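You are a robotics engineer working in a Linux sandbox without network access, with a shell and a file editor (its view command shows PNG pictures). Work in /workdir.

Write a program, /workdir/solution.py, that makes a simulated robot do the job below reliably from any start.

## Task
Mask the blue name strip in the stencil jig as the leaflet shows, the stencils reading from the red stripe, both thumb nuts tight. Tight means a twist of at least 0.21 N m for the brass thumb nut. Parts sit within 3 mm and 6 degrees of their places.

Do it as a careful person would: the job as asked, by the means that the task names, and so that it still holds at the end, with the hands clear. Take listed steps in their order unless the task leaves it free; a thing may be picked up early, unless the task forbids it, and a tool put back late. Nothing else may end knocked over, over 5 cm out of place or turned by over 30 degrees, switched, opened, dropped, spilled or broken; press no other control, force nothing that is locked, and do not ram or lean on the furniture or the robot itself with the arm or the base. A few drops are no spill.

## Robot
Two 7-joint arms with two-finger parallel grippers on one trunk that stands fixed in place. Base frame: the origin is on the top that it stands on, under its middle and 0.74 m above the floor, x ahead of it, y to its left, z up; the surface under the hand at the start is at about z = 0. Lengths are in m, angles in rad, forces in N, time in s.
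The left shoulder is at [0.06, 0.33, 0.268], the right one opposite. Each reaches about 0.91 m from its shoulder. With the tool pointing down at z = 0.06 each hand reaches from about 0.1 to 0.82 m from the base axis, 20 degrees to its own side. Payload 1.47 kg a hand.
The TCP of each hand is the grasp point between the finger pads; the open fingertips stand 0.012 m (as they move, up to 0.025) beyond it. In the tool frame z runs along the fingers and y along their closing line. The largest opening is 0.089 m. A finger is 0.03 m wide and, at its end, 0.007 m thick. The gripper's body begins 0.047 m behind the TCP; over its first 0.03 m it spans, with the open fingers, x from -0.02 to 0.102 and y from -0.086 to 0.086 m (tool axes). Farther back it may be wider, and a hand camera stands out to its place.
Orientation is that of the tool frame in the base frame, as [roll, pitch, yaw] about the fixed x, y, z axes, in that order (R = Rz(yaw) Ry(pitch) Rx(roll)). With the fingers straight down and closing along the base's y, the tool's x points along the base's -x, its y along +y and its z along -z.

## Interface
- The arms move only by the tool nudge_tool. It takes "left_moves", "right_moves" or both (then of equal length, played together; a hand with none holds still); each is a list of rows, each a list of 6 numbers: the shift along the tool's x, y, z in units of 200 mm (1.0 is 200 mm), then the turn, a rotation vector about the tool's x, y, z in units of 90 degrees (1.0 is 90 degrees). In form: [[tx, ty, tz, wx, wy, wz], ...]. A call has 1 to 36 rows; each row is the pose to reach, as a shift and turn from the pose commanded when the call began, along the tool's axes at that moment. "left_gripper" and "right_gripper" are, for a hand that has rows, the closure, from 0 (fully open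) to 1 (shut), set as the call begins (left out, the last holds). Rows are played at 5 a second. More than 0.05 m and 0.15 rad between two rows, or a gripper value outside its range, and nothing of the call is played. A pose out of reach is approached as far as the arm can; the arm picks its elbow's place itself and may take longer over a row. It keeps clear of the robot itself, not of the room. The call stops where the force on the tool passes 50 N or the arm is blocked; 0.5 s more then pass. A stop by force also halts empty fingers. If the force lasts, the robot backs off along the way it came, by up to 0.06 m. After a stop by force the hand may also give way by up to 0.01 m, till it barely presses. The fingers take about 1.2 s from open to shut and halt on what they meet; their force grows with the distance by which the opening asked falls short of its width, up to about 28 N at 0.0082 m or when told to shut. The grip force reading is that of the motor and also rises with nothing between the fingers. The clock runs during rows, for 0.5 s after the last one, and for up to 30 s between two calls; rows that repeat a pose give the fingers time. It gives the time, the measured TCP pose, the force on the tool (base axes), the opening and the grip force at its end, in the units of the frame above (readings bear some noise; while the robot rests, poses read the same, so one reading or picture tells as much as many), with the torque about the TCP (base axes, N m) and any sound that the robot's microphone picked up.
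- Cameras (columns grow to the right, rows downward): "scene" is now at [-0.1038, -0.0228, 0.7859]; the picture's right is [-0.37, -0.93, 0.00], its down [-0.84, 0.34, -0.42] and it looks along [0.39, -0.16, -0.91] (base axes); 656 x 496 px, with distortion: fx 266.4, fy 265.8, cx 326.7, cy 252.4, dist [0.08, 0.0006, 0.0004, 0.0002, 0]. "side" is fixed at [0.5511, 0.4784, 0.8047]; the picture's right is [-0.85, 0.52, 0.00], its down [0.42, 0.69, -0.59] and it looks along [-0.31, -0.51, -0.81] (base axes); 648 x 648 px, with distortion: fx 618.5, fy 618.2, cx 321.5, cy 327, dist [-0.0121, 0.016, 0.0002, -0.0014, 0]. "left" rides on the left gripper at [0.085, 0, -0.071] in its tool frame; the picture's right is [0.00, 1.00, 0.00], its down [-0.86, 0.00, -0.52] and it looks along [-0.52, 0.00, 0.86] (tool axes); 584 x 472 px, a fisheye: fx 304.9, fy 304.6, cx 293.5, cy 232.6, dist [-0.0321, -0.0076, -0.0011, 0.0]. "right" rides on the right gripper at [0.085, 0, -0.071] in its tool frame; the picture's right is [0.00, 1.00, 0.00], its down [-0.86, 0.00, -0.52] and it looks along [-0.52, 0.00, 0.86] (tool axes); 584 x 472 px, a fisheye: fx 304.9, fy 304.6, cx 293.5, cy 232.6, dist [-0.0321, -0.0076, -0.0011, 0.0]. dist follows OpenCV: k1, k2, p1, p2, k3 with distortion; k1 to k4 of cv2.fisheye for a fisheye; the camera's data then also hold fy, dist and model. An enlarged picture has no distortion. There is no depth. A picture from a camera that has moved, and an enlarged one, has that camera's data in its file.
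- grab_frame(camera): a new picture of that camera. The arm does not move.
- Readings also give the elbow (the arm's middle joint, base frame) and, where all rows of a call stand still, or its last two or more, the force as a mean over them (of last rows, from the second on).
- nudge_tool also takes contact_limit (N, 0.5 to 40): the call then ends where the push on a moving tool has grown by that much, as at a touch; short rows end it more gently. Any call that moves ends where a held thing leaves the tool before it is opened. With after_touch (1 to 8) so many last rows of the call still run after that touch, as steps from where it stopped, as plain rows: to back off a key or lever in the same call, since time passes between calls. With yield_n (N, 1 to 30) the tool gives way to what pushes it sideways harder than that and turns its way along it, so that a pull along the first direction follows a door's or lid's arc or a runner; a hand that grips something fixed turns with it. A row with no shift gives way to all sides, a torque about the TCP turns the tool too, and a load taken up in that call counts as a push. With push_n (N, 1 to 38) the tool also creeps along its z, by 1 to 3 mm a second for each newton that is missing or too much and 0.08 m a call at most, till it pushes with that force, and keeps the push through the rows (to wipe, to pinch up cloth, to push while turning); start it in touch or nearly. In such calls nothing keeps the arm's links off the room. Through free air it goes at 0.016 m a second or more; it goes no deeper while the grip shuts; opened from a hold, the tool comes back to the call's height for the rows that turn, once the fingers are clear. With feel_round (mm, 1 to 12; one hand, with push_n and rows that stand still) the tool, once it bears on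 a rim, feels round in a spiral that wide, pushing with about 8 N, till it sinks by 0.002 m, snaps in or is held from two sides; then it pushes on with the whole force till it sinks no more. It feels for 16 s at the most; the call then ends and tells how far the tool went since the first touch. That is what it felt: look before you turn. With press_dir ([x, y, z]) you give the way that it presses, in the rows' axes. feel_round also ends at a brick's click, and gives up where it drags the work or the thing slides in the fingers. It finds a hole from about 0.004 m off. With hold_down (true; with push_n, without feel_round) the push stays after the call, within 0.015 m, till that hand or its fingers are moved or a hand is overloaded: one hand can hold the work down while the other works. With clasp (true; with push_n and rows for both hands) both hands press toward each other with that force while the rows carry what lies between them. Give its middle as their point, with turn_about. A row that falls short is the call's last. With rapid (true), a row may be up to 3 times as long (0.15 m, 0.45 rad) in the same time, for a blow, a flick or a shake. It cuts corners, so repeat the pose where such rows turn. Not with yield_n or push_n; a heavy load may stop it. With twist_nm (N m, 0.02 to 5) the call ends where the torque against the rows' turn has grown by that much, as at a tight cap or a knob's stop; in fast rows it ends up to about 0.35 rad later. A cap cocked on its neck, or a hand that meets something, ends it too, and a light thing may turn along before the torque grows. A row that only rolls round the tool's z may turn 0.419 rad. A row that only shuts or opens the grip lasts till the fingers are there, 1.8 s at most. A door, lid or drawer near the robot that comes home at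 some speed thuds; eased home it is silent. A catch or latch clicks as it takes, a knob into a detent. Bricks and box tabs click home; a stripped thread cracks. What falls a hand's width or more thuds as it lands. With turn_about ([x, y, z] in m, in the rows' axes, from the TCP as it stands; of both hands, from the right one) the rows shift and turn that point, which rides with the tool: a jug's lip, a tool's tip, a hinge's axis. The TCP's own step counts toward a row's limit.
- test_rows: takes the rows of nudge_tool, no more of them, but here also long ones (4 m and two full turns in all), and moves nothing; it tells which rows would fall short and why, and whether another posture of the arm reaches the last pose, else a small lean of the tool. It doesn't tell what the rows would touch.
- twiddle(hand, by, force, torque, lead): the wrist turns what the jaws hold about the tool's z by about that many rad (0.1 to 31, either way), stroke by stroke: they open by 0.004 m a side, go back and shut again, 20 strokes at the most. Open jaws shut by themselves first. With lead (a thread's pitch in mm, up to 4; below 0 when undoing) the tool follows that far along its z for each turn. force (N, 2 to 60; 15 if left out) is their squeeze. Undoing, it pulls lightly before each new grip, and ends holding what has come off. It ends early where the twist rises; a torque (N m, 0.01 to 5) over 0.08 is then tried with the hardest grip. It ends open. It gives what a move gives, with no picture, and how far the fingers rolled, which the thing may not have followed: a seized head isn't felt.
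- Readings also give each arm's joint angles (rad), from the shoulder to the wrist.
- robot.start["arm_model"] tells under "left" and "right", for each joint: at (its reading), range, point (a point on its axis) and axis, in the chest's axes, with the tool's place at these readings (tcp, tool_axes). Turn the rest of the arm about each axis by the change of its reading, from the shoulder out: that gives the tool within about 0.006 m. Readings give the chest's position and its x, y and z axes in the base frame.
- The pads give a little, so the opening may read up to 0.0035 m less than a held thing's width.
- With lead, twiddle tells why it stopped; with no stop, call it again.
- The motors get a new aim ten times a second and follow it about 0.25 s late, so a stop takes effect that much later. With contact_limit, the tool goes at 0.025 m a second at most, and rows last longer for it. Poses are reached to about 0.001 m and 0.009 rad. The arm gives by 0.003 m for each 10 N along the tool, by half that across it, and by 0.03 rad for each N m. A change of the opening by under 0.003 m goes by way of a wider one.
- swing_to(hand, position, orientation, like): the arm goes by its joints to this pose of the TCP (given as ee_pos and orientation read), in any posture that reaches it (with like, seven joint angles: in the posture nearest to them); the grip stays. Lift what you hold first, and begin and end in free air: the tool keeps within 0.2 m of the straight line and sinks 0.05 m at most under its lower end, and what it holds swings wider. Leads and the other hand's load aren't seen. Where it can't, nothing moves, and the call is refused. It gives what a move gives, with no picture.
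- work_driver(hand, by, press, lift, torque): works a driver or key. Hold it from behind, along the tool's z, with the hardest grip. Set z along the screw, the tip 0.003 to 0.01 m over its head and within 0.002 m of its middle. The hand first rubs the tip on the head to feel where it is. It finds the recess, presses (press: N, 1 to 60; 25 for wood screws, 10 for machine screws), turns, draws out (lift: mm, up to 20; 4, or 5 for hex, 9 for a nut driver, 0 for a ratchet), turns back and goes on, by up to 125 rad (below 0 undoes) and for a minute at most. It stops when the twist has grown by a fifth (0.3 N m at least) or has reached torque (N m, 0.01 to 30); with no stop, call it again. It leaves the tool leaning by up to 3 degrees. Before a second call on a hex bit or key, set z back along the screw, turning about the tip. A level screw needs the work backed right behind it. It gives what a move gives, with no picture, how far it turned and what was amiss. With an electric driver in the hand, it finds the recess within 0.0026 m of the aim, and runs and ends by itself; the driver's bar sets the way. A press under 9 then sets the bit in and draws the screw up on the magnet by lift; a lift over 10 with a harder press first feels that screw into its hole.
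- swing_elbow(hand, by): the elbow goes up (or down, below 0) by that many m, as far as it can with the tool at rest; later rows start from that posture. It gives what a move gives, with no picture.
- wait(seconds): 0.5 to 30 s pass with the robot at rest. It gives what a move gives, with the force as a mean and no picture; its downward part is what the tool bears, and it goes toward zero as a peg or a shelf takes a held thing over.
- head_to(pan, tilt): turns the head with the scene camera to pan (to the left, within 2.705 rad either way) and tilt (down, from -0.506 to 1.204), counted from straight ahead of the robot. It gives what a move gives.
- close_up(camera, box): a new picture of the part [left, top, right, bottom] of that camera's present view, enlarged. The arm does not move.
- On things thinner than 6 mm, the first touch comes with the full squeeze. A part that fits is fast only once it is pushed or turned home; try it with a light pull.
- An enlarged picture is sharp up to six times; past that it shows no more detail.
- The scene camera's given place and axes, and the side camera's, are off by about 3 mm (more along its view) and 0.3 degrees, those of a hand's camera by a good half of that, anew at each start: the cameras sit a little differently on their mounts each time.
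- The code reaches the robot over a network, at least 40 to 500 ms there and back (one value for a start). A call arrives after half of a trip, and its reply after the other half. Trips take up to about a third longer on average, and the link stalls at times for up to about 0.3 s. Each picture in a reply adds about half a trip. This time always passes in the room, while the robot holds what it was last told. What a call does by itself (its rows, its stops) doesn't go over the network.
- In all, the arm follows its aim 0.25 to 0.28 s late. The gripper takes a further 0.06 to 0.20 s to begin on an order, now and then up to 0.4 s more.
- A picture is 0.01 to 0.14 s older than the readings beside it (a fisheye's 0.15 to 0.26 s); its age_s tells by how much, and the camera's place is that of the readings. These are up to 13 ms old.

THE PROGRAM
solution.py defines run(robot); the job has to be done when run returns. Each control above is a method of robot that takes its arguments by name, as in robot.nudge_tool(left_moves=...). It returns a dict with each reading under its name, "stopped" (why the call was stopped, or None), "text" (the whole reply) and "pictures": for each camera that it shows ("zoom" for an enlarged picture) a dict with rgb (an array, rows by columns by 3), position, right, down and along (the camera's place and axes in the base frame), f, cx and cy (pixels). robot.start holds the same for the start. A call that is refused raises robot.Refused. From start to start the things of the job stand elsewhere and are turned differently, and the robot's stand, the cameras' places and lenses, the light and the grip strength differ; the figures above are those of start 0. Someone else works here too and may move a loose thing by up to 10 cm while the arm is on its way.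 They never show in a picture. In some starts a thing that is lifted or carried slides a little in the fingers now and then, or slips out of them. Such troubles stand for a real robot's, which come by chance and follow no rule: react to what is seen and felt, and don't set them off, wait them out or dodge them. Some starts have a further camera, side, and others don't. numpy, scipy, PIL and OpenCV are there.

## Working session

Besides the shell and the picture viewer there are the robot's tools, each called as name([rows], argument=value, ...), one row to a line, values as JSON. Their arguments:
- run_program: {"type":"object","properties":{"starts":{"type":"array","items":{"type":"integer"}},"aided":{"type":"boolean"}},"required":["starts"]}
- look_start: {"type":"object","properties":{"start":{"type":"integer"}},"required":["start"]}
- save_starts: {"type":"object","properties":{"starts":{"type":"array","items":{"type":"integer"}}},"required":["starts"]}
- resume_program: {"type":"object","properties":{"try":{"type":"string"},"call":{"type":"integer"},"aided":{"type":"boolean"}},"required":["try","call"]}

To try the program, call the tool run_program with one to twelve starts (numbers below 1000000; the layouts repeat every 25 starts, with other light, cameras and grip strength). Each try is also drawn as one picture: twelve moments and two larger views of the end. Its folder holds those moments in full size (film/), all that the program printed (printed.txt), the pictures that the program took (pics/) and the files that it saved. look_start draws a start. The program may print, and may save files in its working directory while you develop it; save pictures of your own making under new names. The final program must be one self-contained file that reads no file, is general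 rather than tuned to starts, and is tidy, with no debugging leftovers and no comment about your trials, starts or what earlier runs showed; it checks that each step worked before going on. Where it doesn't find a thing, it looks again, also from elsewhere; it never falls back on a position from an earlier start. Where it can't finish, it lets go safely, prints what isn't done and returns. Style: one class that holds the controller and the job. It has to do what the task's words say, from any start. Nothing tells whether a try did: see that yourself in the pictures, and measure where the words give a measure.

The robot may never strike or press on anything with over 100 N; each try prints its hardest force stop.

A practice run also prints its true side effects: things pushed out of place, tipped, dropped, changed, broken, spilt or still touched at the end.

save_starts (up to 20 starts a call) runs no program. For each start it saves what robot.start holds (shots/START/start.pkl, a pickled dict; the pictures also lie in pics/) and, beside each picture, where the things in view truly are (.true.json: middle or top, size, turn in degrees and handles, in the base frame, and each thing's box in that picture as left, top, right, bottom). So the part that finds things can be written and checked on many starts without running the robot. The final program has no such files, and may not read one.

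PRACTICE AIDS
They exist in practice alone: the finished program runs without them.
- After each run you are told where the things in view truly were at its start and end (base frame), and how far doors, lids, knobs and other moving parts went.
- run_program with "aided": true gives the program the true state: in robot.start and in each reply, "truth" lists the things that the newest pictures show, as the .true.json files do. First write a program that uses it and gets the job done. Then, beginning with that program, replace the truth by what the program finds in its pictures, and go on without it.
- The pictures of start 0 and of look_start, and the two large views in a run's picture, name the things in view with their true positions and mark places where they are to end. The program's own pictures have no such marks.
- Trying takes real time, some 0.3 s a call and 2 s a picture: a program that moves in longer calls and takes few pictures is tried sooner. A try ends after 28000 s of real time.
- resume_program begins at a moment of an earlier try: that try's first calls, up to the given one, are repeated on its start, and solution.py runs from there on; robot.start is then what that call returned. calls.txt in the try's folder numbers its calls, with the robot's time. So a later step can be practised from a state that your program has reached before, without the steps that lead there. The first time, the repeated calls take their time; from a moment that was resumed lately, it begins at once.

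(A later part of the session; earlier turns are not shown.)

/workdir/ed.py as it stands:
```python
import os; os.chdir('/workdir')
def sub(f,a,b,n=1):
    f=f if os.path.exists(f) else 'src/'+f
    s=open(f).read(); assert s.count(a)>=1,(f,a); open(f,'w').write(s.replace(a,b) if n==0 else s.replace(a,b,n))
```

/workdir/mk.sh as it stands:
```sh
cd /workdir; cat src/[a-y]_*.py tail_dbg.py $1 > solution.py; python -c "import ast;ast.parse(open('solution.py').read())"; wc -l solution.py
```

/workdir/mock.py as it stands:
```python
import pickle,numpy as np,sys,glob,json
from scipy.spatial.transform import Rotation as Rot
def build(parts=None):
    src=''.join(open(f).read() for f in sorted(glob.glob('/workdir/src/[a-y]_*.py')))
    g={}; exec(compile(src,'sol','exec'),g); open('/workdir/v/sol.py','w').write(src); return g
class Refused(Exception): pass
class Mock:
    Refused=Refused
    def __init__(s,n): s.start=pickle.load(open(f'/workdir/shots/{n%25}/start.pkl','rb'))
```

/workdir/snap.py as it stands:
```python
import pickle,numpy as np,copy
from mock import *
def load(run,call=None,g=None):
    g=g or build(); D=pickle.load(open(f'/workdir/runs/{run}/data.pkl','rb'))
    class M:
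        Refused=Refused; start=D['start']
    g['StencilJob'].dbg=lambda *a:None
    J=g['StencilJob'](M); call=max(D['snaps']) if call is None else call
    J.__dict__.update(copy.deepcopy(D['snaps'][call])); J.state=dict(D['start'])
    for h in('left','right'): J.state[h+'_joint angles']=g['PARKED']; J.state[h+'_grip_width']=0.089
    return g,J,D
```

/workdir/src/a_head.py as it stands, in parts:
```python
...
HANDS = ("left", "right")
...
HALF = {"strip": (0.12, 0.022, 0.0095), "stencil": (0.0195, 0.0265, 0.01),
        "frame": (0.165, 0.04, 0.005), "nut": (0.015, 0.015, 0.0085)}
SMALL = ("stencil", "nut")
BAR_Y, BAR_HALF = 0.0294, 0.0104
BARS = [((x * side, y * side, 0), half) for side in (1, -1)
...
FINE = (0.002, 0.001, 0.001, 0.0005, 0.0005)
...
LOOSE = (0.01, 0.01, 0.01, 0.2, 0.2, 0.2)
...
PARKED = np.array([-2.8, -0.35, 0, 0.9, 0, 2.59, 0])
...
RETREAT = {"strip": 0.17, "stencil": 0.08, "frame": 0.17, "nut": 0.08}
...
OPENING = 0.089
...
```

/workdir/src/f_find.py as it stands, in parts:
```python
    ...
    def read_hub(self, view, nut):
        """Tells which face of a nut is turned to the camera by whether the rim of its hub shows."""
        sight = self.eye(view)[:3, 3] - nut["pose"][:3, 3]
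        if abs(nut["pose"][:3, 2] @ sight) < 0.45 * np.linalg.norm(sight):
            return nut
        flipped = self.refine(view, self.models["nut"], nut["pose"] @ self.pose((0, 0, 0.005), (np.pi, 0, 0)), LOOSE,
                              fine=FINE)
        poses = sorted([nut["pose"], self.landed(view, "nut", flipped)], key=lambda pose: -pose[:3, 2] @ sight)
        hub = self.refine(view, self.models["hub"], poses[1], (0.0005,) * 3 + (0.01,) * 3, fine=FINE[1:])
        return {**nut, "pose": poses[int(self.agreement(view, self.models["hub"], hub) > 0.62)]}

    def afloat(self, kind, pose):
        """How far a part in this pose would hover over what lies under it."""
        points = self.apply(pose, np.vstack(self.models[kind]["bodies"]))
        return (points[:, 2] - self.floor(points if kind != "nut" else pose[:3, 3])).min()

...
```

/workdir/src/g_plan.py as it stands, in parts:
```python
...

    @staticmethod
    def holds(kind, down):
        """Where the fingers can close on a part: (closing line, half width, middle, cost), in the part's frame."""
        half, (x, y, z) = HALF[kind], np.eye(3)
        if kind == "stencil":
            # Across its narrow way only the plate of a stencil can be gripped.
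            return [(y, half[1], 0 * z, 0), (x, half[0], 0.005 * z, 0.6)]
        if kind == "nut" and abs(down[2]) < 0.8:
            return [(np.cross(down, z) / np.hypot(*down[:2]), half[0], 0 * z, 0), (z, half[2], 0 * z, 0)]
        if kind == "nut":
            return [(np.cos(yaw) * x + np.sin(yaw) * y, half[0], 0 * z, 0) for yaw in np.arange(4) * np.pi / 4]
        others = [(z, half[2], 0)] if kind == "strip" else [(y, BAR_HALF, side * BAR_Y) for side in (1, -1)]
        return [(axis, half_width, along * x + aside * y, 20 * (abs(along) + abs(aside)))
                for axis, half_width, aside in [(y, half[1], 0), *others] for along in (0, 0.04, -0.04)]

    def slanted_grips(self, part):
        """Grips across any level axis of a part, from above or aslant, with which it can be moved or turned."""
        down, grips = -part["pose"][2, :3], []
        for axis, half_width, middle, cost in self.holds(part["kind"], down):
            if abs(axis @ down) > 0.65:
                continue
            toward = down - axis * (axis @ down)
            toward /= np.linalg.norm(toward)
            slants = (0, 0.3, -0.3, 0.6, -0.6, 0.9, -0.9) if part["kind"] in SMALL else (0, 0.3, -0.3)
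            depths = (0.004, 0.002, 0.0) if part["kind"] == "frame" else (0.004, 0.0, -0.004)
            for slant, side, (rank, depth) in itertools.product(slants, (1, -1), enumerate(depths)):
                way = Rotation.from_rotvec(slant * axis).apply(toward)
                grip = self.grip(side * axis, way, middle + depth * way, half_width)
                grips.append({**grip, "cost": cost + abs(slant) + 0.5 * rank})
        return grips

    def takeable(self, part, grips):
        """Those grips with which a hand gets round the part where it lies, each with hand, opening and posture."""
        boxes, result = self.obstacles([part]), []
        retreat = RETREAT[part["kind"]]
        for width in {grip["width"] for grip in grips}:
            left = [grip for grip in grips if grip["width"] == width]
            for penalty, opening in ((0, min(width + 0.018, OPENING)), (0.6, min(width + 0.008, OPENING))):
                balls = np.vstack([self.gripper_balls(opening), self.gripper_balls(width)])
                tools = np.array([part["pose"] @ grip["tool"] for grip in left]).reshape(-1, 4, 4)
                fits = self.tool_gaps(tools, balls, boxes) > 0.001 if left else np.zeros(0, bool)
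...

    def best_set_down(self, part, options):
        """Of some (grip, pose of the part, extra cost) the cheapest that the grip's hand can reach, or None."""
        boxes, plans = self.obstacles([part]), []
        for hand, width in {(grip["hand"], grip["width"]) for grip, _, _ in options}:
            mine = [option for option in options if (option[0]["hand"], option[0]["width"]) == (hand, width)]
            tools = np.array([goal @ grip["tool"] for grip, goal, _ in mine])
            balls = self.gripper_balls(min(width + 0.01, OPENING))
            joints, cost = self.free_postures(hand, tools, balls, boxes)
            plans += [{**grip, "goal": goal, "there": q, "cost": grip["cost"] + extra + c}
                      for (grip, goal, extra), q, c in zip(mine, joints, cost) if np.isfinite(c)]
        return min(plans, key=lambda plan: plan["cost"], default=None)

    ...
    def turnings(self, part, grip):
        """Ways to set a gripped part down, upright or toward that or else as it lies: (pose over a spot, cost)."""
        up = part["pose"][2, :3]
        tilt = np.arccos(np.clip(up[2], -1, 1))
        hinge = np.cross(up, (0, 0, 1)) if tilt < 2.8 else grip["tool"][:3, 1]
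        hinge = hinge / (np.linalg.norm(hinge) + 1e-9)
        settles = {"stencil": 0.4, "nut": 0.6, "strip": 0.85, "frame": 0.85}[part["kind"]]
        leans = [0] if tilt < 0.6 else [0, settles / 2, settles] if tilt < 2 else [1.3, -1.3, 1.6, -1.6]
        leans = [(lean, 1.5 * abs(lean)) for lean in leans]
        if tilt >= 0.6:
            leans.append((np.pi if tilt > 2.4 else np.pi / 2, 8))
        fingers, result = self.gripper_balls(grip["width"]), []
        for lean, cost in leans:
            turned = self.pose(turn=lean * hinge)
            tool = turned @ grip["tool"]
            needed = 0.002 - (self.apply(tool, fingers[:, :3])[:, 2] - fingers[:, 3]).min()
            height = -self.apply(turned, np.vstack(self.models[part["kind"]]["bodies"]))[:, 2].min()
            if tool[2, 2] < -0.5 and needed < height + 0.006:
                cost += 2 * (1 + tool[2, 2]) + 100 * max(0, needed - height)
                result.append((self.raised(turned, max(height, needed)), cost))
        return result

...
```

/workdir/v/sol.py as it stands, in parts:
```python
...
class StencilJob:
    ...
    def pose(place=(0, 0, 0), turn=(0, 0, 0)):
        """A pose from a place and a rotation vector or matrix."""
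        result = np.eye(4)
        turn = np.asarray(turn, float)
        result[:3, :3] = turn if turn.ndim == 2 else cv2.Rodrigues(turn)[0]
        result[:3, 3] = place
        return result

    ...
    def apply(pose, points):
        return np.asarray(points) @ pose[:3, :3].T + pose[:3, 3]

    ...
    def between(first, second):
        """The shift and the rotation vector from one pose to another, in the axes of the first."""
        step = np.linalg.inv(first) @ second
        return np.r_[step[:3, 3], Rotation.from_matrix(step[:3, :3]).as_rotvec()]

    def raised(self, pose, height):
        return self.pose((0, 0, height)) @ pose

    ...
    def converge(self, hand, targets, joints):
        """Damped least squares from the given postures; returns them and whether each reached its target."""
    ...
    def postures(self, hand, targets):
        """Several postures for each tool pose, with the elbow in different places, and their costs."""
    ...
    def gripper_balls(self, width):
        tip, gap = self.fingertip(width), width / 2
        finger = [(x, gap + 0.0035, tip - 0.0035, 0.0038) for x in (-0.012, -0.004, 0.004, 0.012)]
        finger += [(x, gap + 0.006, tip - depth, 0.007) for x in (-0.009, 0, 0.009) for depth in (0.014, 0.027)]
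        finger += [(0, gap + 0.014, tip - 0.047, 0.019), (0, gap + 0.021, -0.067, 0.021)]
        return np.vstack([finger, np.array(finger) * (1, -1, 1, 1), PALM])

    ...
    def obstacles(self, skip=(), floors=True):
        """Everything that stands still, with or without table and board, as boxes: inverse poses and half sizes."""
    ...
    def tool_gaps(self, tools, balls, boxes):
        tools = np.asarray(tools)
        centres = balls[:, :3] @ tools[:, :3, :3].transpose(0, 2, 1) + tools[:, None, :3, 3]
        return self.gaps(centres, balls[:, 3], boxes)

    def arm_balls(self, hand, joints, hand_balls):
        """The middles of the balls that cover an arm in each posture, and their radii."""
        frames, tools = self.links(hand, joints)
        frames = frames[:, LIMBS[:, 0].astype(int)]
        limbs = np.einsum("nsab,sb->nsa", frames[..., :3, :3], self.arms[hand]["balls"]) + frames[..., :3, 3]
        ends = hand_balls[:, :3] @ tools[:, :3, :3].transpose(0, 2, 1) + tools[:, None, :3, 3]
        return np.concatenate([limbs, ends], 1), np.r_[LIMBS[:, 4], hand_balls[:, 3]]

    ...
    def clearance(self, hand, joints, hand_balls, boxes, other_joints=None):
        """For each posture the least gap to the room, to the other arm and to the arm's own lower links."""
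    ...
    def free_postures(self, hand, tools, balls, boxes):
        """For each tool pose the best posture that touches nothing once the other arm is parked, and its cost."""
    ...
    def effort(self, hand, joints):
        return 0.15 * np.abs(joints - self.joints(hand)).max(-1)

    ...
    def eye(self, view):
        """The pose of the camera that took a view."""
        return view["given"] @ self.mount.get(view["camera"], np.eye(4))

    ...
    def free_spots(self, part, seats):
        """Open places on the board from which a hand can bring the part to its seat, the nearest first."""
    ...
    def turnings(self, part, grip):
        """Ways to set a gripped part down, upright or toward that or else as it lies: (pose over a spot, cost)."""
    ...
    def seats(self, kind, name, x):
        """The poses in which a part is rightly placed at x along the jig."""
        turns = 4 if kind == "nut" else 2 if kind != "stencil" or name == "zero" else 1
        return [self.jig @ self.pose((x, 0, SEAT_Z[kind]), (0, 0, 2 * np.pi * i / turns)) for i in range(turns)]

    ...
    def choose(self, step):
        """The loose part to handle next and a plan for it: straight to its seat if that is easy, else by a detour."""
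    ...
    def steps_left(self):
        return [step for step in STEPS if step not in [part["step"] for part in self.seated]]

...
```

resume_program(try="031_start13", call=372, aided=true)

```text
start 13: the program ran to its end; ended at 714 s after 1 calls; force stops 0; side effects: none; picture: runs/032_start13/film.png
truly, at the start (base frame, m): blue name strip middle [0.168, -0.026, 0.019], turned -118.0 degrees; arrow stencil middle [0.044, 0.213, 0.01], turned 175.0 degrees; one stencil middle [0.428, 0.221, 0.019], turned 101.0 degrees; zero stencil middle [0.325, 0.301, 0.019], turned -80.0 degrees; zero stencil middle [0.283, 0.211, 0.019], turned 57.0 degrees; letter stencil middle [0.175, 0.147, 0.019], turned -4.0 degrees; star stencil middle [0.431, 0.097, 0.019], turned 12.0 degrees; black clamp frame middle [0.338, -0.451, 0.016], turned -12.0 degrees; brass thumb nut middle [0.457, -0.292, 0.018], turned -67.0 degrees; brass thumb nut middle [0.141, -0.27, 0.015], turned -85.0 degrees; stencil leaflet middle [0.586, -0.06, 0.142], turned -90.0 degrees; stencil work board middle [0.422, -0.06, 0.009], turned -90.0 degrees; stencil jig middle [0.322, -0.06, 0.036], turned -90.0 degrees
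truly, at the end (base frame, m): blue name strip middle [0.322, -0.06, 0.031], turned -90.0 degrees; arrow stencil middle [0.322, 0.04, 0.033], turned -90.0 degrees; one stencil middle [0.322, 0.0, 0.033], turned -90.0 degrees; zero stencil middle [0.322, -0.079, 0.033], turned -90.0 degrees; zero stencil middle [0.321, -0.039, 0.033], turned 90.0 degrees; letter stencil middle [0.321, -0.119, 0.033], turned -90.0 degrees; star stencil middle [0.321, -0.159, 0.033], turned -90.0 degrees; black clamp frame middle [0.322, -0.06, 0.048], turned 90.0 degrees; brass thumb nut middle [0.322, 0.086, 0.062], turned -96.0 degrees; brass thumb nut middle [0.141, -0.27, 0.015], turned -85.0 degrees; stencil jig middle [0.322, -0.06, 0.036], turned -90.0 degrees; stencil work board middle [0.422, -0.06, 0.009], turned -90.0 degrees
{'stopped': None, 'text': "right hand would fall short: row 4, 5 (row 4: the arm would meet the robot's body; short by 0.003 m and 0.0 rad; no clear posture reaches the last pose from here; it does with the tool turned by [0.262, 0.017, 0.0] rad about the base axes)", 'right hand would fall short': "row 4, 5 (row 4: the arm would meet the robot's body; short by 0.003 m and 0.0 rad; no clear posture reaches the last pose from here; it does with the tool turned by [0.262, 0.017, 0.0] rad about the base axes)"}
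[ 1.201 -0.421  0.08   2.969 -0.201  1.166 -0.255] [[-3.05433, 3.05433], [-2.02458, 2.05949], [-3.05433, 3.05433], [-0.05236, 3.15905], [-3.05433, 3.05433], [-1.65806, 3.10669], [-3.05433, 3.05433]]
0 [[ 1.2  -0.42  0.08  2.97 -0.2   1.16 -0.25]] [ True] 39 8.0 1 34.2
0.01 [[ 1.19 -0.41  0.08  2.99 -0.21  1.13 -0.25]] [ True] 35 8.0 1 26.0
0.02 [[ 1.18 -0.39  0.07  3.02 -0.23  1.09 -0.25]] [ True] 31 8.0 1 17.8
0.028 [[ 1.17 -0.38  0.07  3.03 -0.24  1.06 -0.24]] [ True] 27 8.0 0 11.2
0.04 [[ 1.16 -0.35  0.06  3.06 -0.26  1.01 -0.23]] [ True] 19 8.0 0 1.3
seated 9 t 0 calls 373
```

```bash
cd /workdir; cat > x5.py <<'E'

RESUME=('031_start13',372)
def main(J):
    h='right'; rng=np.random.default_rng(0); foot=J.arms[h]['foot']; out=[]; units=np.repeat([0.2,np.pi/2],3)
    for i in range(260):
        a=rng.uniform(0.2,1.4); rad=np.array([np.cos(a),np.sin(a),0]); b=a+rng.uniform(-0.8,0.8); s=rng.uniform(0.3,0.9)
        z=np.array([-np.sin(s)*np.cos(b),-np.sin(s)*np.sin(b),-np.cos(s)]); y=np.cross(z,(0,0,1.)); y/=np.linalg.norm(y); y*=rng.choice([1,-1])
        tip=foot+rad*rng.uniform(0.075,0.125)+(0,0,rng.uniform(0.008,0.03)); T=J.pose(tip-0.0244*z,np.c_[np.cross(y,z),y,z])
        q,c=J.postures(h,[T])
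        if not np.isfinite(c.min()): continue
        rows=[(J.between(J.aim[h],P)/units).tolist() for P in (T@J.pose((0,0,-0.06)),T)]
        try: r=J.robot.test_rows(right_moves=rows)
        except J.robot.Refused as e: continue
        out.append((T,q[0,c[0].argmin()],r['text']))
    pickle.dump(out,open('probe.pkl','wb')); print(len(out))
E
sh mk.sh x5.py
```

```text
1623 solution.py
```

resume_program(try="031_start13", call=372, aided=true)

```text
start 13: the program ran to its end; ended at 747 s after 236 calls; force stops 0; side effects: none; picture: runs/033_start13/film.png
truly, at the start (base frame, m): blue name strip middle [0.168, -0.026, 0.019], turned -118.0 degrees; arrow stencil middle [0.044, 0.213, 0.01], turned 175.0 degrees; one stencil middle [0.428, 0.221, 0.019], turned 101.0 degrees; zero stencil middle [0.325, 0.301, 0.019], turned -80.0 degrees; zero stencil middle [0.283, 0.211, 0.019], turned 57.0 degrees; letter stencil middle [0.175, 0.147, 0.019], turned -4.0 degrees; star stencil middle [0.431, 0.097, 0.019], turned 12.0 degrees; black clamp frame middle [0.338, -0.451, 0.016], turned -12.0 degrees; brass thumb nut middle [0.457, -0.292, 0.018], turned -67.0 degrees; brass thumb nut middle [0.141, -0.27, 0.015], turned -85.0 degrees; stencil leaflet middle [0.586, -0.06, 0.142], turned -90.0 degrees; stencil work board middle [0.422, -0.06, 0.009], turned -90.0 degrees; stencil jig middle [0.322, -0.06, 0.036], turned -90.0 degrees
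truly, at the end (base frame, m): blue name strip middle [0.322, -0.06, 0.031], turned -90.0 degrees; arrow stencil middle [0.322, 0.04, 0.033], turned -90.0 degrees; one stencil middle [0.322, 0.0, 0.033], turned -90.0 degrees; zero stencil middle [0.322, -0.079, 0.033], turned -90.0 degrees; zero stencil middle [0.321, -0.039, 0.033], turned 90.0 degrees; letter stencil middle [0.321, -0.119, 0.033], turned -90.0 degrees; star stencil middle [0.321, -0.159, 0.033], turned -90.0 degrees; black clamp frame middle [0.322, -0.06, 0.048], turned 90.0 degrees; brass thumb nut middle [0.322, 0.086, 0.062], turned -96.0 degrees; brass thumb nut middle [0.141, -0.27, 0.015], turned -85.0 degrees; stencil jig middle [0.322, -0.06, 0.036], turned -90.0 degrees; stencil work board middle [0.422, -0.06, 0.009], turned -90.0 degrees
236
seated 9 t 0 calls 608
```

```bash
cd /workdir; cat > t30.py <<'E'
from snap import *
import re,collections
np.set_printoptions(precision=1,suppress=True,linewidth=200)
g,J,D=load('031_start13',372); P=pickle.load(open('runs/033_start13/probe.pkl','rb')); foot=J.arms['right']['foot']; L=g['LIMBS']
print(collections.Counter(re.sub(r'[-\d.]+','#',t)[:150] for _,_,t in P).most_common(8))
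rows=[]
for T,q,t in P:
    b=J.gripper_balls(0.035); c=J.apply(T,b[:,:3])-foot; r=np.hypot(c[:,0],c[:,1])-b[:,3]; z=c[:,2]
    fing=np.r_[0:10,12:22]; rest=np.setdiff1d(np.arange(len(b)),fing)
    ok='fall short' not in t or ('another posture' in t and 'no clear' not in t)
    cc,rad=J.arm_balls('right',q[None],b); link=np.r_[L[:,0],np.full(len(b),8)]
    Dm=np.linalg.norm(cc[0][link>=6][:,None]-cc[0][link<=2],axis=2)-rad[link>=6][:,None]-rad[link<=2]
    i=fing[r[fing].argmin()]
    rows.append((r[fing].min()*1000,z[i]*1000,r[rest].min()*1000,Dm.min()*1000,q[3],ok,'body' in t))
rows=np.array(rows); rows=rows[np.argsort(rows[:,0])]
for lo in range(50,110,5):
    m=(rows[:,0]>=lo)&(rows[:,0]<lo+5)&(rows[:,2]>65); print(lo,m.sum(),'ok',rows[m,5].sum(),'  z ok',np.sort(rows[m&(rows[:,5]>0),1]).round().tolist()[:10],' z bad',np.sort(rows[m&(rows[:,5]==0),1]).round().tolist()[:12])
m=(rows[:,0]>85)&(rows[:,5]==0); print(rows[m])
E
python t30.py
```

```text
[('every row is in reach', 149), ("right hand would fall short: row # (row #: the arm would meet the robot's body; short by # m and # rad; no clear posture reaches the last pose from he", 68), ("right hand would fall short: row #, # (row #: the arm would meet the robot's body; short by # m and # rad; no clear posture reaches the last pose from", 16), ("right hand would fall short: row # (row #: the arm would meet the robot's body; short by # m and # rad; another posture of the arm reaches the last po", 2), ("right hand would fall short: row #, # (row #: the arm would meet the robot's body; short by # m and # rad; another posture of the arm reaches the last", 1)]
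50 0 ok 0.0   z ok []  z bad []
55 7 ok 0.0   z ok []  z bad [22.0, 27.0, 28.0, 29.0, 33.0, 35.0, 36.0]
60 14 ok 3.0   z ok [22.0, 23.0, 24.0]  z bad [20.0, 24.0, 25.0, 27.0, 27.0, 28.0, 36.0, 37.0, 38.0, 38.0, 38.0]
65 12 ok 2.0   z ok [21.0, 28.0]  z bad [23.0, 27.0, 28.0, 29.0, 30.0, 31.0, 33.0, 34.0, 36.0, 38.0]
70 18 ok 5.0   z ok [21.0, 22.0, 26.0, 29.0, 39.0]  z bad [25.0, 26.0, 28.0, 31.0, 32.0, 33.0, 34.0, 34.0, 34.0, 34.0, 36.0, 37.0]
75 9 ok 4.0   z ok [20.0, 29.0, 33.0, 41.0]  z bad [30.0, 32.0, 34.0, 36.0, 37.0]
80 17 ok 16.0   z ok [18.0, 19.0, 22.0, 22.0, 22.0, 23.0, 24.0, 26.0, 27.0, 29.0]  z bad [38.0]
85 22 ok 22.0   z ok [20.0, 20.0, 23.0, 26.0, 27.0, 28.0, 28.0, 30.0, 30.0, 31.0]  z bad []
90 25 ok 25.0   z ok [19.0, 19.0, 20.0, 21.0, 22.0, 22.0, 23.0, 23.0, 24.0, 24.0]  z bad []
95 29 ok 29.0   z ok [19.0, 20.0, 22.0, 22.0, 22.0, 23.0, 23.0, 23.0, 25.0, 26.0]  z bad []
100 19 ok 19.0   z ok [18.0, 19.0, 20.0, 21.0, 21.0, 21.0, 21.0, 23.0, 24.0, 27.0]  z bad []
105 13 ok 13.0   z ok [21.0, 21.0, 22.0, 24.0, 25.0, 25.0, 26.0, 28.0, 29.0, 31.0]  z bad []
[[ 87.8  33.9  55.2 -19.2   3.1   0.    1. ]
 [ 88.2  25.3  49.4  -3.    3.1   0.    1. ]
 [ 90.   16.5  43.5  -9.4   3.1   0.    1. ]
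 [ 91.8  24.3  53.4   1.2   3.    0.    1. ]
 [ 92.7  35.6  48.1  -6.4   3.1   0.    1. ]
 [ 94.   19.1  55.8   2.8   3.1   0.    1. ]
 [ 94.   26.2  55.3   3.2   3.    0.    1. ]
 [ 95.2  29.4  61.2   9.    3.1   0.    1. ]
 [ 96.   35.3  48.2  -2.9   3.1   0.    1. ]
 [ 96.2  25.6  50.9  -1.4   3.1   0.    1. ]
 [101.6  31.2  46.7  -4.7   3.1   0.    1. ]]
```

```bash
cd /workdir; cat >> t30.py <<'E'
print('---')
import itertools
Ts=np.array([p[0] for p in P]); ok=np.array(['fall short' not in t or ('another posture' in t and 'no clear' not in t) for _,_,t in P])
def feat(pts,z0):
    c=np.einsum('nab,pb->npa',Ts[:,:3,:3],pts)+Ts[:,None,:3,3]-foot
    return np.sqrt(c[...,0]**2+c[...,1]**2+np.maximum(z0-c[...,2],0)**2).min(1)
def best(f,act):
    th=np.sort(f[ok])[[0,1,2]]; return [(int((f[act&~ok]<t).sum()),round(t*1000)) for t in th]
act=np.ones(len(ok),bool)
for rnd in range(3):
    res=[]
    for x,y,z,z0 in itertools.product((0,0.015,0.03),np.arange(0,0.07,0.01),np.arange(-0.12,0.031,0.01),(0,0.03,0.06,0.1)):
        f=feat(np.array([(sx*x,sy*y,z) for sx in(1,-1) for sy in(1,-1)]),z0); res.append((best(f,act)[0],x,y,z,z0,f))
    for x,y,z,z0 in itertools.product((0.04,0.06,0.085,0.1,-0.04),(0,0.02),np.arange(-0.12,-0.03,0.01),(0,)):
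        f=feat(np.array([(x,sy*y,z) for sy in(1,-1)]),z0); res.append((best(f,act)[0],x,y,z,-1,f))
    res.sort(key=lambda r:-r[0][0]); print('bad left',(act&~ok).sum(),[(r[0],np.round(r[1:5],3).tolist()) for r in res[:4]])
    act&=~(res[0][5]<res[0][0][1]/1000-0.0005)
E
python t30.py | sed -n '/---/,$p'
```

```text
---
bad left 84 [((40, 106), [0.04, 0.02, -0.06, -1.0]), ((40, 101), [0.04, 0.02, -0.05, -1.0]), ((40, 96), [0.04, 0.02, -0.04, -1.0]), ((40, 80), [0.06, 0.02, -0.04, -1.0])]
bad left 45 [((19, 111), [0.0, 0.01, 0.01, 0.1]), ((19, 96), [0.015, 0.01, 0.01, 0.1]), ((17, 112), [0.0, 0.0, 0.01, 0.1]), ((17, 110), [0.0, 0.02, -0.0, 0.1])]
bad left 28 [((4, 73), [0.015, 0.01, 0.03, 0.06]), ((4, 83), [0.03, 0.0, 0.01, 0.1]), ((4, 61), [0.03, 0.0, 0.03, 0.06]), ((4, 58), [0.03, 0.01, 0.03, 0.06])]
```

```bash
cd /workdir; python - <<'E'
from ed import sub
s=open('src/g_plan.py').read()
a=s.index('    @staticmethod\n    def holds'); b=s.index('    def best_set_down')
s=s[:a]+'''    @staticmethod
    def holds(kind, down):
        """Where the fingers can close on a part, in its frame.

        Each hold is the closing line, the half width, the middle, how far past it the fingertips may go, and a cost.
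        """
        half, (x, y, z) = HALF[kind], np.eye(3)
        broad, narrow = (0.004, 0.0, -0.004), (0.004, 0.0015, -0.0005)
        if kind == "stencil":
            # Across its narrow way only the plate of a stencil can be gripped.
            return [(y, half[1], 0 * z, broad, 0), (x, half[0], 0.0085 * z, (0.007, 0.0035, 0.0015), 0.6)]
        if kind == "nut" and abs(down[2]) < 0.8:
            return [(np.cross(down, z) / np.hypot(*down[:2]), half[0], RIM_Z * z, narrow, 0),
                    (z, half[2], 0 * z, broad, 0)]
        if kind == "nut":
            return [(np.cos(yaw) * x + np.sin(yaw) * y, half[0], RIM_Z * z, narrow, 0)
                    for yaw in np.arange(4) * np.pi / 4]
        others = [(z, half[2], 0)] if kind == "strip" else [(y, BAR_HALF, side * BAR_Y) for side in (1, -1)]
        return [(axis, half_width, along * x + aside * y, broad if kind == "strip" else narrow,
                 20 * (abs(along) + abs(aside)))
                for axis, half_width, aside in [(y, half[1], 0), *others] for along in (0, 0.04, -0.04)]

    def slanted_grips(self, part):
        """Grips across any level axis of a part, from above or aslant, with which it can be moved or turned."""
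        down, grips = -part["pose"][2, :3], []
        slants = (0.3, 0.45, 0.6, 0.9) if part["kind"] in SMALL else (0.3,)
        shifts = (0, 0.006, -0.006) if part["kind"] in SMALL else (0,)
        for axis, half_width, middle, depths, cost in self.holds(part["kind"], down):
            if abs(axis @ down) > 0.65:
                continue
            toward = down - axis * (axis @ down)
            toward /= np.linalg.norm(toward)
            for slant, shift in [(0, 0), *itertools.product((*slants, *np.negative(slants)), shifts)]:
                way = Rotation.from_rotvec(slant * axis).apply(toward)
                for side, (rank, depth) in itertools.product((1, -1), enumerate(depths)):
                    grip = self.grip(side * axis, way, middle + depth * way + shift * np.cross(axis, way), half_width)
                    grips.append({**grip, "cost": cost + abs(slant) + 0.5 * rank + 50 * abs(shift)})
        return grips

    def crowding(self, hand, tools, balls):
        """How far the gripper comes into the room that an arm keeps free round its own foot."""
        centres = balls[:, :3] @ tools[:, :3, :3].transpose(0, 2, 1) + tools[:, None, :3, 3]
        reach = np.linalg.norm((centres - self.arms[hand]["foot"])[..., :2], axis=2) - balls[:, 3]
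        return np.maximum(np.where(centres[..., 2] < 0.06, 0.081, 0.063) - reach, 0).max(1)

    def takeable(self, part, grips):
        """Those grips with which a hand gets round the part where it lies, each with hand, opening and posture."""
        boxes, result = self.obstacles([part]), []
        retreat = RETREAT[part["kind"]]
        for width, (spare, penalty) in itertools.product({grip["width"] for grip in grips}, ((0.018, 0), (0.008, 0.6))):
            opening = min(width + spare, OPENING)
            balls = np.vstack([self.gripper_balls(opening), self.gripper_balls(width)])
            done = {id(grip["tool"]) for grip in result if grip["roomy"]}
            left = [grip for grip in grips if grip["width"] == width and id(grip["tool"]) not in done]
            tools = np.array([part["pose"] @ grip["tool"] for grip in left]).reshape(-1, 4, 4)
            fits = self.tool_gaps(tools, balls, boxes) > 0.001 if left else np.zeros(0, bool)
            for hand in HANDS if fits.any() else ():
                joints, cost = self.free_postures(hand, tools[fits], balls, boxes)
                above, reached = self.converge(hand, tools[fits] @ self.pose((0, 0, -retreat)), joints)
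                for share in (0.3, 0.65, 1):
                    reached &= self.clearance(hand, joints + share * (above - joints), balls, boxes, PARKED) > 0.001
                crowding = self.crowding(hand, tools[fits], balls)
                cost = np.where(reached, cost + penalty + self.effort(hand, above) + 400 * crowding, np.inf)
                result += [{**grip, "hand": hand, "opening": opening, "above": q, "cost": grip["cost"] + c,
                            "roomy": crowded == 0}
                           for grip, q, c, crowded in zip(itertools.compress(left, fits), above, cost, crowding)
                           if np.isfinite(c)]
        return sorted(result, key=lambda grip: grip["cost"])

'''+s[b:]
s=s.replace("[1.3, -1.3, 1.6, -1.6]","[1.4, -1.4, 1.6, -1.6, 1.8, -1.8]")
open('src/g_plan.py','w').write(s)
sub('a_head.py','BAR_Y, BAR_HALF','RIM_Z = 0.0025\nBAR_Y, BAR_HALF')
sub('f_find.py','self.pose((0, 0, 0.005), (np.pi, 0, 0)), LOOSE,\n                              fine=FINE)','self.pose((0, 0, 2 * RIM_Z), (np.pi, 0, 0)),\n                              LOOSE, fine=FINE)')
E
cat > t21.py <<'E'
from snap import *
import time
np.set_printoptions(precision=3,suppress=True,linewidth=200)
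for run,call in(('031_start13',368),('031_start10',374),('031_start10',498),('028_start700014',433),('031_start18',160)):
  g,J,D=load(run,call); J.setbacks=[]
  for i in range(4):
    t=time.time(); step=J.steps_left()[0]; part,plan=J.choose(step)
    if plan is None: print('none'); break
    T=part['pose']@plan['tool']; G=plan['goal']@plan['tool']
    print(run,part['name'],f"up {part['pose'][2,2]:.2f}",plan['hand'],plan['direct'],round(plan['cost'],2),plan['width'],round(plan['opening'],3),plan.get('roomy'),'part in tool',np.linalg.inv(plan['tool'])[:3,3]*1000,'z',T[:3,2],'->',round(G[2,2],2),'goal',(np.linalg.inv(J.jig)@plan['goal'])[:3,3],f"up {plan['goal'][2,2]:.2f}",round(time.time()-t,1))
    if plan['direct']: break
    goal=plan['goal']; up=goal[2,2]; want=1 if up>0.7 else 0 if up>-0.5 else -1
    ax=np.cross(goal[:3,2],(0,0,1.)); ang=np.arccos(np.clip(up,-1,1))-np.arccos(want)
    part['pose']=J.pose(goal[:3,3],J.pose(turn=ang*ax/(np.linalg.norm(ax)+1e-9))[:3,:3]@goal[:3,:3]); part['pose']=J.raised(part['pose'],-J.afloat(part['kind'],part['pose']))
E
python t21.py
```

```text
none
none
none
028_start700014 frame up 0.96 right False 3.26 0.0208 0.039 True part in tool [ 40.    -29.4    25.473] z [-0.281  0.    -0.96 ] -> -1.0 goal [-0.25  -0.12   0.014] up 1.00 1.4
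028_start700014 frame up 1.00 right True 1.22 0.08 0.089 True part in tool [-30.     -0.     12.931] z [ 0.  0. -1.] -> -1.0 goal [0.    0.    0.048] up 1.00 0.2
031_start18 zero up 0.96 right True 0.71 0.053 0.071 True part in tool [ 0.    -0.    22.642] z [-0.137 -0.243 -0.96 ] -> -1.0 goal [-0.02   0.     0.033] up 1.00 0.2
```

```bash
cd /workdir; cat > t31.py <<'E'
from snap import *
import time
np.set_printoptions(precision=3,suppress=True,linewidth=200)
for run,call in(('031_start13',368),('031_start10',498)):
  g,J,D=load(run,call); J.setbacks=[]; part=J.loose[0]; print(part['pose'][:3,2:].T,[p['name'] for p in J.loose], J.held)
  G=J.slanted_grips(part); t=time.time(); T=J.takeable(part,G); print(len(G),len(T),time.time()-t)
  for x in T[:6]: print(x['hand'],round(x['cost'],2),x['width'],x['opening'],x['roomy'],np.linalg.inv(x['tool'])[:3,3]*1000,(part['pose']@x['tool'])[:3,2],[round(c,1) for _,c in J.turnings(part,x)])
  print(J.free_spots(part,J.seats(*J.steps_left()[0]))[:3])
E
python t31.py
```

```text
Traceback (most recent call last):
  File "/workdir/t31.py", line 5, in <module>
    g,J,D=load(run,call); J.setbacks=[]; part=J.loose[0]; print(part['pose'][:3,2:].T,[p['name'] for p in J.loose], J.held)
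                                              ~~~~~~~^^^
IndexError: list index out of range
```

```bash
cd /workdir; sed -i "s/('031_start13',368),('031_start10',374),('031_start10',498)/('031_start13',367),('031_start10',373),('031_start10',497)/; s/,('028_start700014',433),('031_start18',160)//" t21.py; python t21.py
```

```text
none
031_start10 nut up -1.00 right False 6.55 0.03 0.048 True part in tool [ 4.929 -0.    20.913] z [-0.022  0.434 -0.9  ] -> -0.62 goal [0.3   0.06  0.028] up -0.23 1.8
031_start10 nut up -0.00 left False 2.68 0.03 0.048 True part in tool [ 2.251  0.    21.759] z [ 0.308 -0.308 -0.9  ] -> -0.87 goal [ 0.3   -0.     0.021] up 0.83 3.9
031_start10 nut up 1.00 left True 0.6 0.03 0.048 True part in tool [-0.     0.    22.172] z [-0.  0. -1.] -> -1.0 goal [0.146 0.    0.061] up 1.00 0.5
031_start10 nut up -1.00 right False 5.92 0.03 0.048 True part in tool [ 4.82  -0.    20.968] z [-0.301 -0.315 -0.9  ] -> -0.66 goal [0.3   0.06  0.028] up -0.23 2.7
031_start10 nut up -0.00 left False 2.72 0.03 0.048 True part in tool [ 2.251 -0.    21.759] z [ 0.308 -0.308 -0.9  ] -> -0.87 goal [ 0.3   -0.     0.021] up 0.83 3.8
031_start10 nut up 1.00 left True 0.6 0.03 0.048 True part in tool [ 0.    -0.    22.172] z [-0.  0. -1.] -> -1.0 goal [0.146 0.    0.061] up 1.00 0.5
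```

```bash
cd /workdir; sed -i "s/('031_start13',368),('031_start10',498)/('031_start13',367),/" t31.py; cat >> t31.py <<'E'
  boxes=J.obstacles([part]); R=[]
  for x in G:
    for sp in(0.018,0.008,0.006):
      balls=np.vstack([J.gripper_balls(x['width']+sp),J.gripper_balls(x['width'])]); T=(part['pose']@x['tool'])[None]
      gap=J.tool_gaps(T,balls,boxes)[0]; cr=J.crowding('right',T,balls)[0]
      if gap>-0.002 and cr<0.015: R.append((gap,cr,sp,x,T,balls))
  print(len(R))
  for gap,cr,sp,x,T,balls in sorted(R,key=lambda r:-min(r[0],0.002)+0.2*r[1])[:14]:
      print(f'{gap*1000:.1f} {cr*1000:.1f}',sp,x['width'],np.linalg.inv(x['tool'])[:3,3]*1000,T[0,:3,2],T[0,2,0].round(2),[J.free_postures(h,T,balls,boxes)[1][0].round(1) for h in('left','right')],[J.postures(h,T)[1].min().round(1) for h in('left','right')])
E
python t31.py
```

```text
[[-0.996 -0.093 -0.014]
 [ 0.141 -0.271  0.014]] ['nut'] {'left': None, 'right': None}
300 55 3.022897958755493
right 5.07 0.017 0.025 False [-0.    -0.    28.998] [ 0.064 -0.561 -0.825] [np.float64(8.3)]
right 5.48 0.03 0.048 False [ 2.044 -0.    19.232] [-0.562 -0.052 -0.825] [np.float64(8.4)]
right 5.56 0.03 0.038 False [ 2.044 -0.    21.732] [-0.562 -0.052 -0.825] [np.float64(8.4)]
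right 5.66 0.03 0.038 False [ 2.044 -0.    19.232] [-0.562 -0.052 -0.825] [np.float64(8.4)]
right 5.93 0.017 0.035 False [-0.    -0.    28.998] [ 0.064 -0.561 -0.825] [np.float64(8.3)]
right 6.4 0.03 0.048 False [-7.527 -0.    23.192] [-0.78  -0.073 -0.622] [np.float64(8.8)]
[[ 0.382 -0.36   0.009]
 [ 0.322 -0.31   0.009]
 [ 0.202 -0.21   0.009]]
231
2.0 0.5 0.006 0.017 [-6.     0.    28.998] [ 0.081 -0.779 -0.622] 0.78 [np.float64(inf), np.float64(2.7)] [np.float64(0.0), np.float64(2.7)]
4.1 1.2 0.006 0.017 [ 6.     0.    28.998] [ 0.041 -0.293 -0.955] 0.3 [np.float64(inf), np.float64(inf)] [np.float64(0.0), np.float64(inf)]
4.1 1.2 0.006 0.017 [-6.    -0.    28.998] [ 0.041 -0.293 -0.955] -0.3 [np.float64(inf), np.float64(inf)] [np.float64(0.7), np.float64(inf)]
3.9 1.9 0.008 0.017 [ 6.     0.    28.998] [ 0.041 -0.293 -0.955] 0.3 [np.float64(inf), np.float64(inf)] [np.float64(0.0), np.float64(inf)]
3.9 1.9 0.008 0.017 [-6.    -0.    28.998] [ 0.041 -0.293 -0.955] -0.3 [np.float64(inf), np.float64(inf)] [np.float64(0.7), np.float64(inf)]
1.8 1.3 0.008 0.017 [-6.     0.    28.998] [ 0.081 -0.779 -0.622] 0.78 [np.float64(inf), np.float64(2.7)] [np.float64(0.0), np.float64(2.7)]
1.6 1.0 0.006 0.017 [ 0.     0.    28.998] [ 0.064 -0.561 -0.825] 0.56 [np.float64(inf), np.float64(3.2)] [np.float64(0.0), np.float64(2.1)]
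1.6 1.0 0.006 0.017 [-0.    -0.    28.998] [ 0.064 -0.561 -0.825] -0.56 [np.float64(inf), np.float64(1.6)] [np.float64(1.6), np.float64(1.6)]
5.3 3.4 0.006 0.03 [-7.527 -0.    23.192] [-0.78  -0.073 -0.622] 0.78 [np.float64(inf), np.float64(2.0)] [np.float64(0.5), np.float64(1.8)]
5.3 3.6 0.008 0.03 [-7.527 -0.    23.192] [-0.78  -0.073 -0.622] 0.78 [np.float64(inf), np.float64(2.0)] [np.float64(0.5), np.float64(1.8)]
1.5 1.0 0.006 0.017 [ 6.     0.    28.998] [ 0.053 -0.432 -0.9  ] 0.43 [np.float64(inf), np.float64(inf)] [np.float64(0.0), np.float64(2.5)]
1.5 1.0 0.006 0.017 [-6.    -0.    28.998] [ 0.053 -0.432 -0.9  ] -0.43 [np.float64(inf), np.float64(2.7)] [np.float64(0.8), np.float64(2.2)]
4.7 4.0 0.006 0.017 [-6.     0.    28.998] [ 0.064 -0.561 -0.825] 0.56 [np.float64(inf), np.float64(3.5)] [np.float64(0.0), np.float64(3.4)]
4.7 4.0 0.006 0.017 [ 6.    -0.    28.998] [ 0.064 -0.561 -0.825] -0.56 [np.float64(inf), np.float64(1.7)] [np.float64(1.6), np.float64(1.7)]
```

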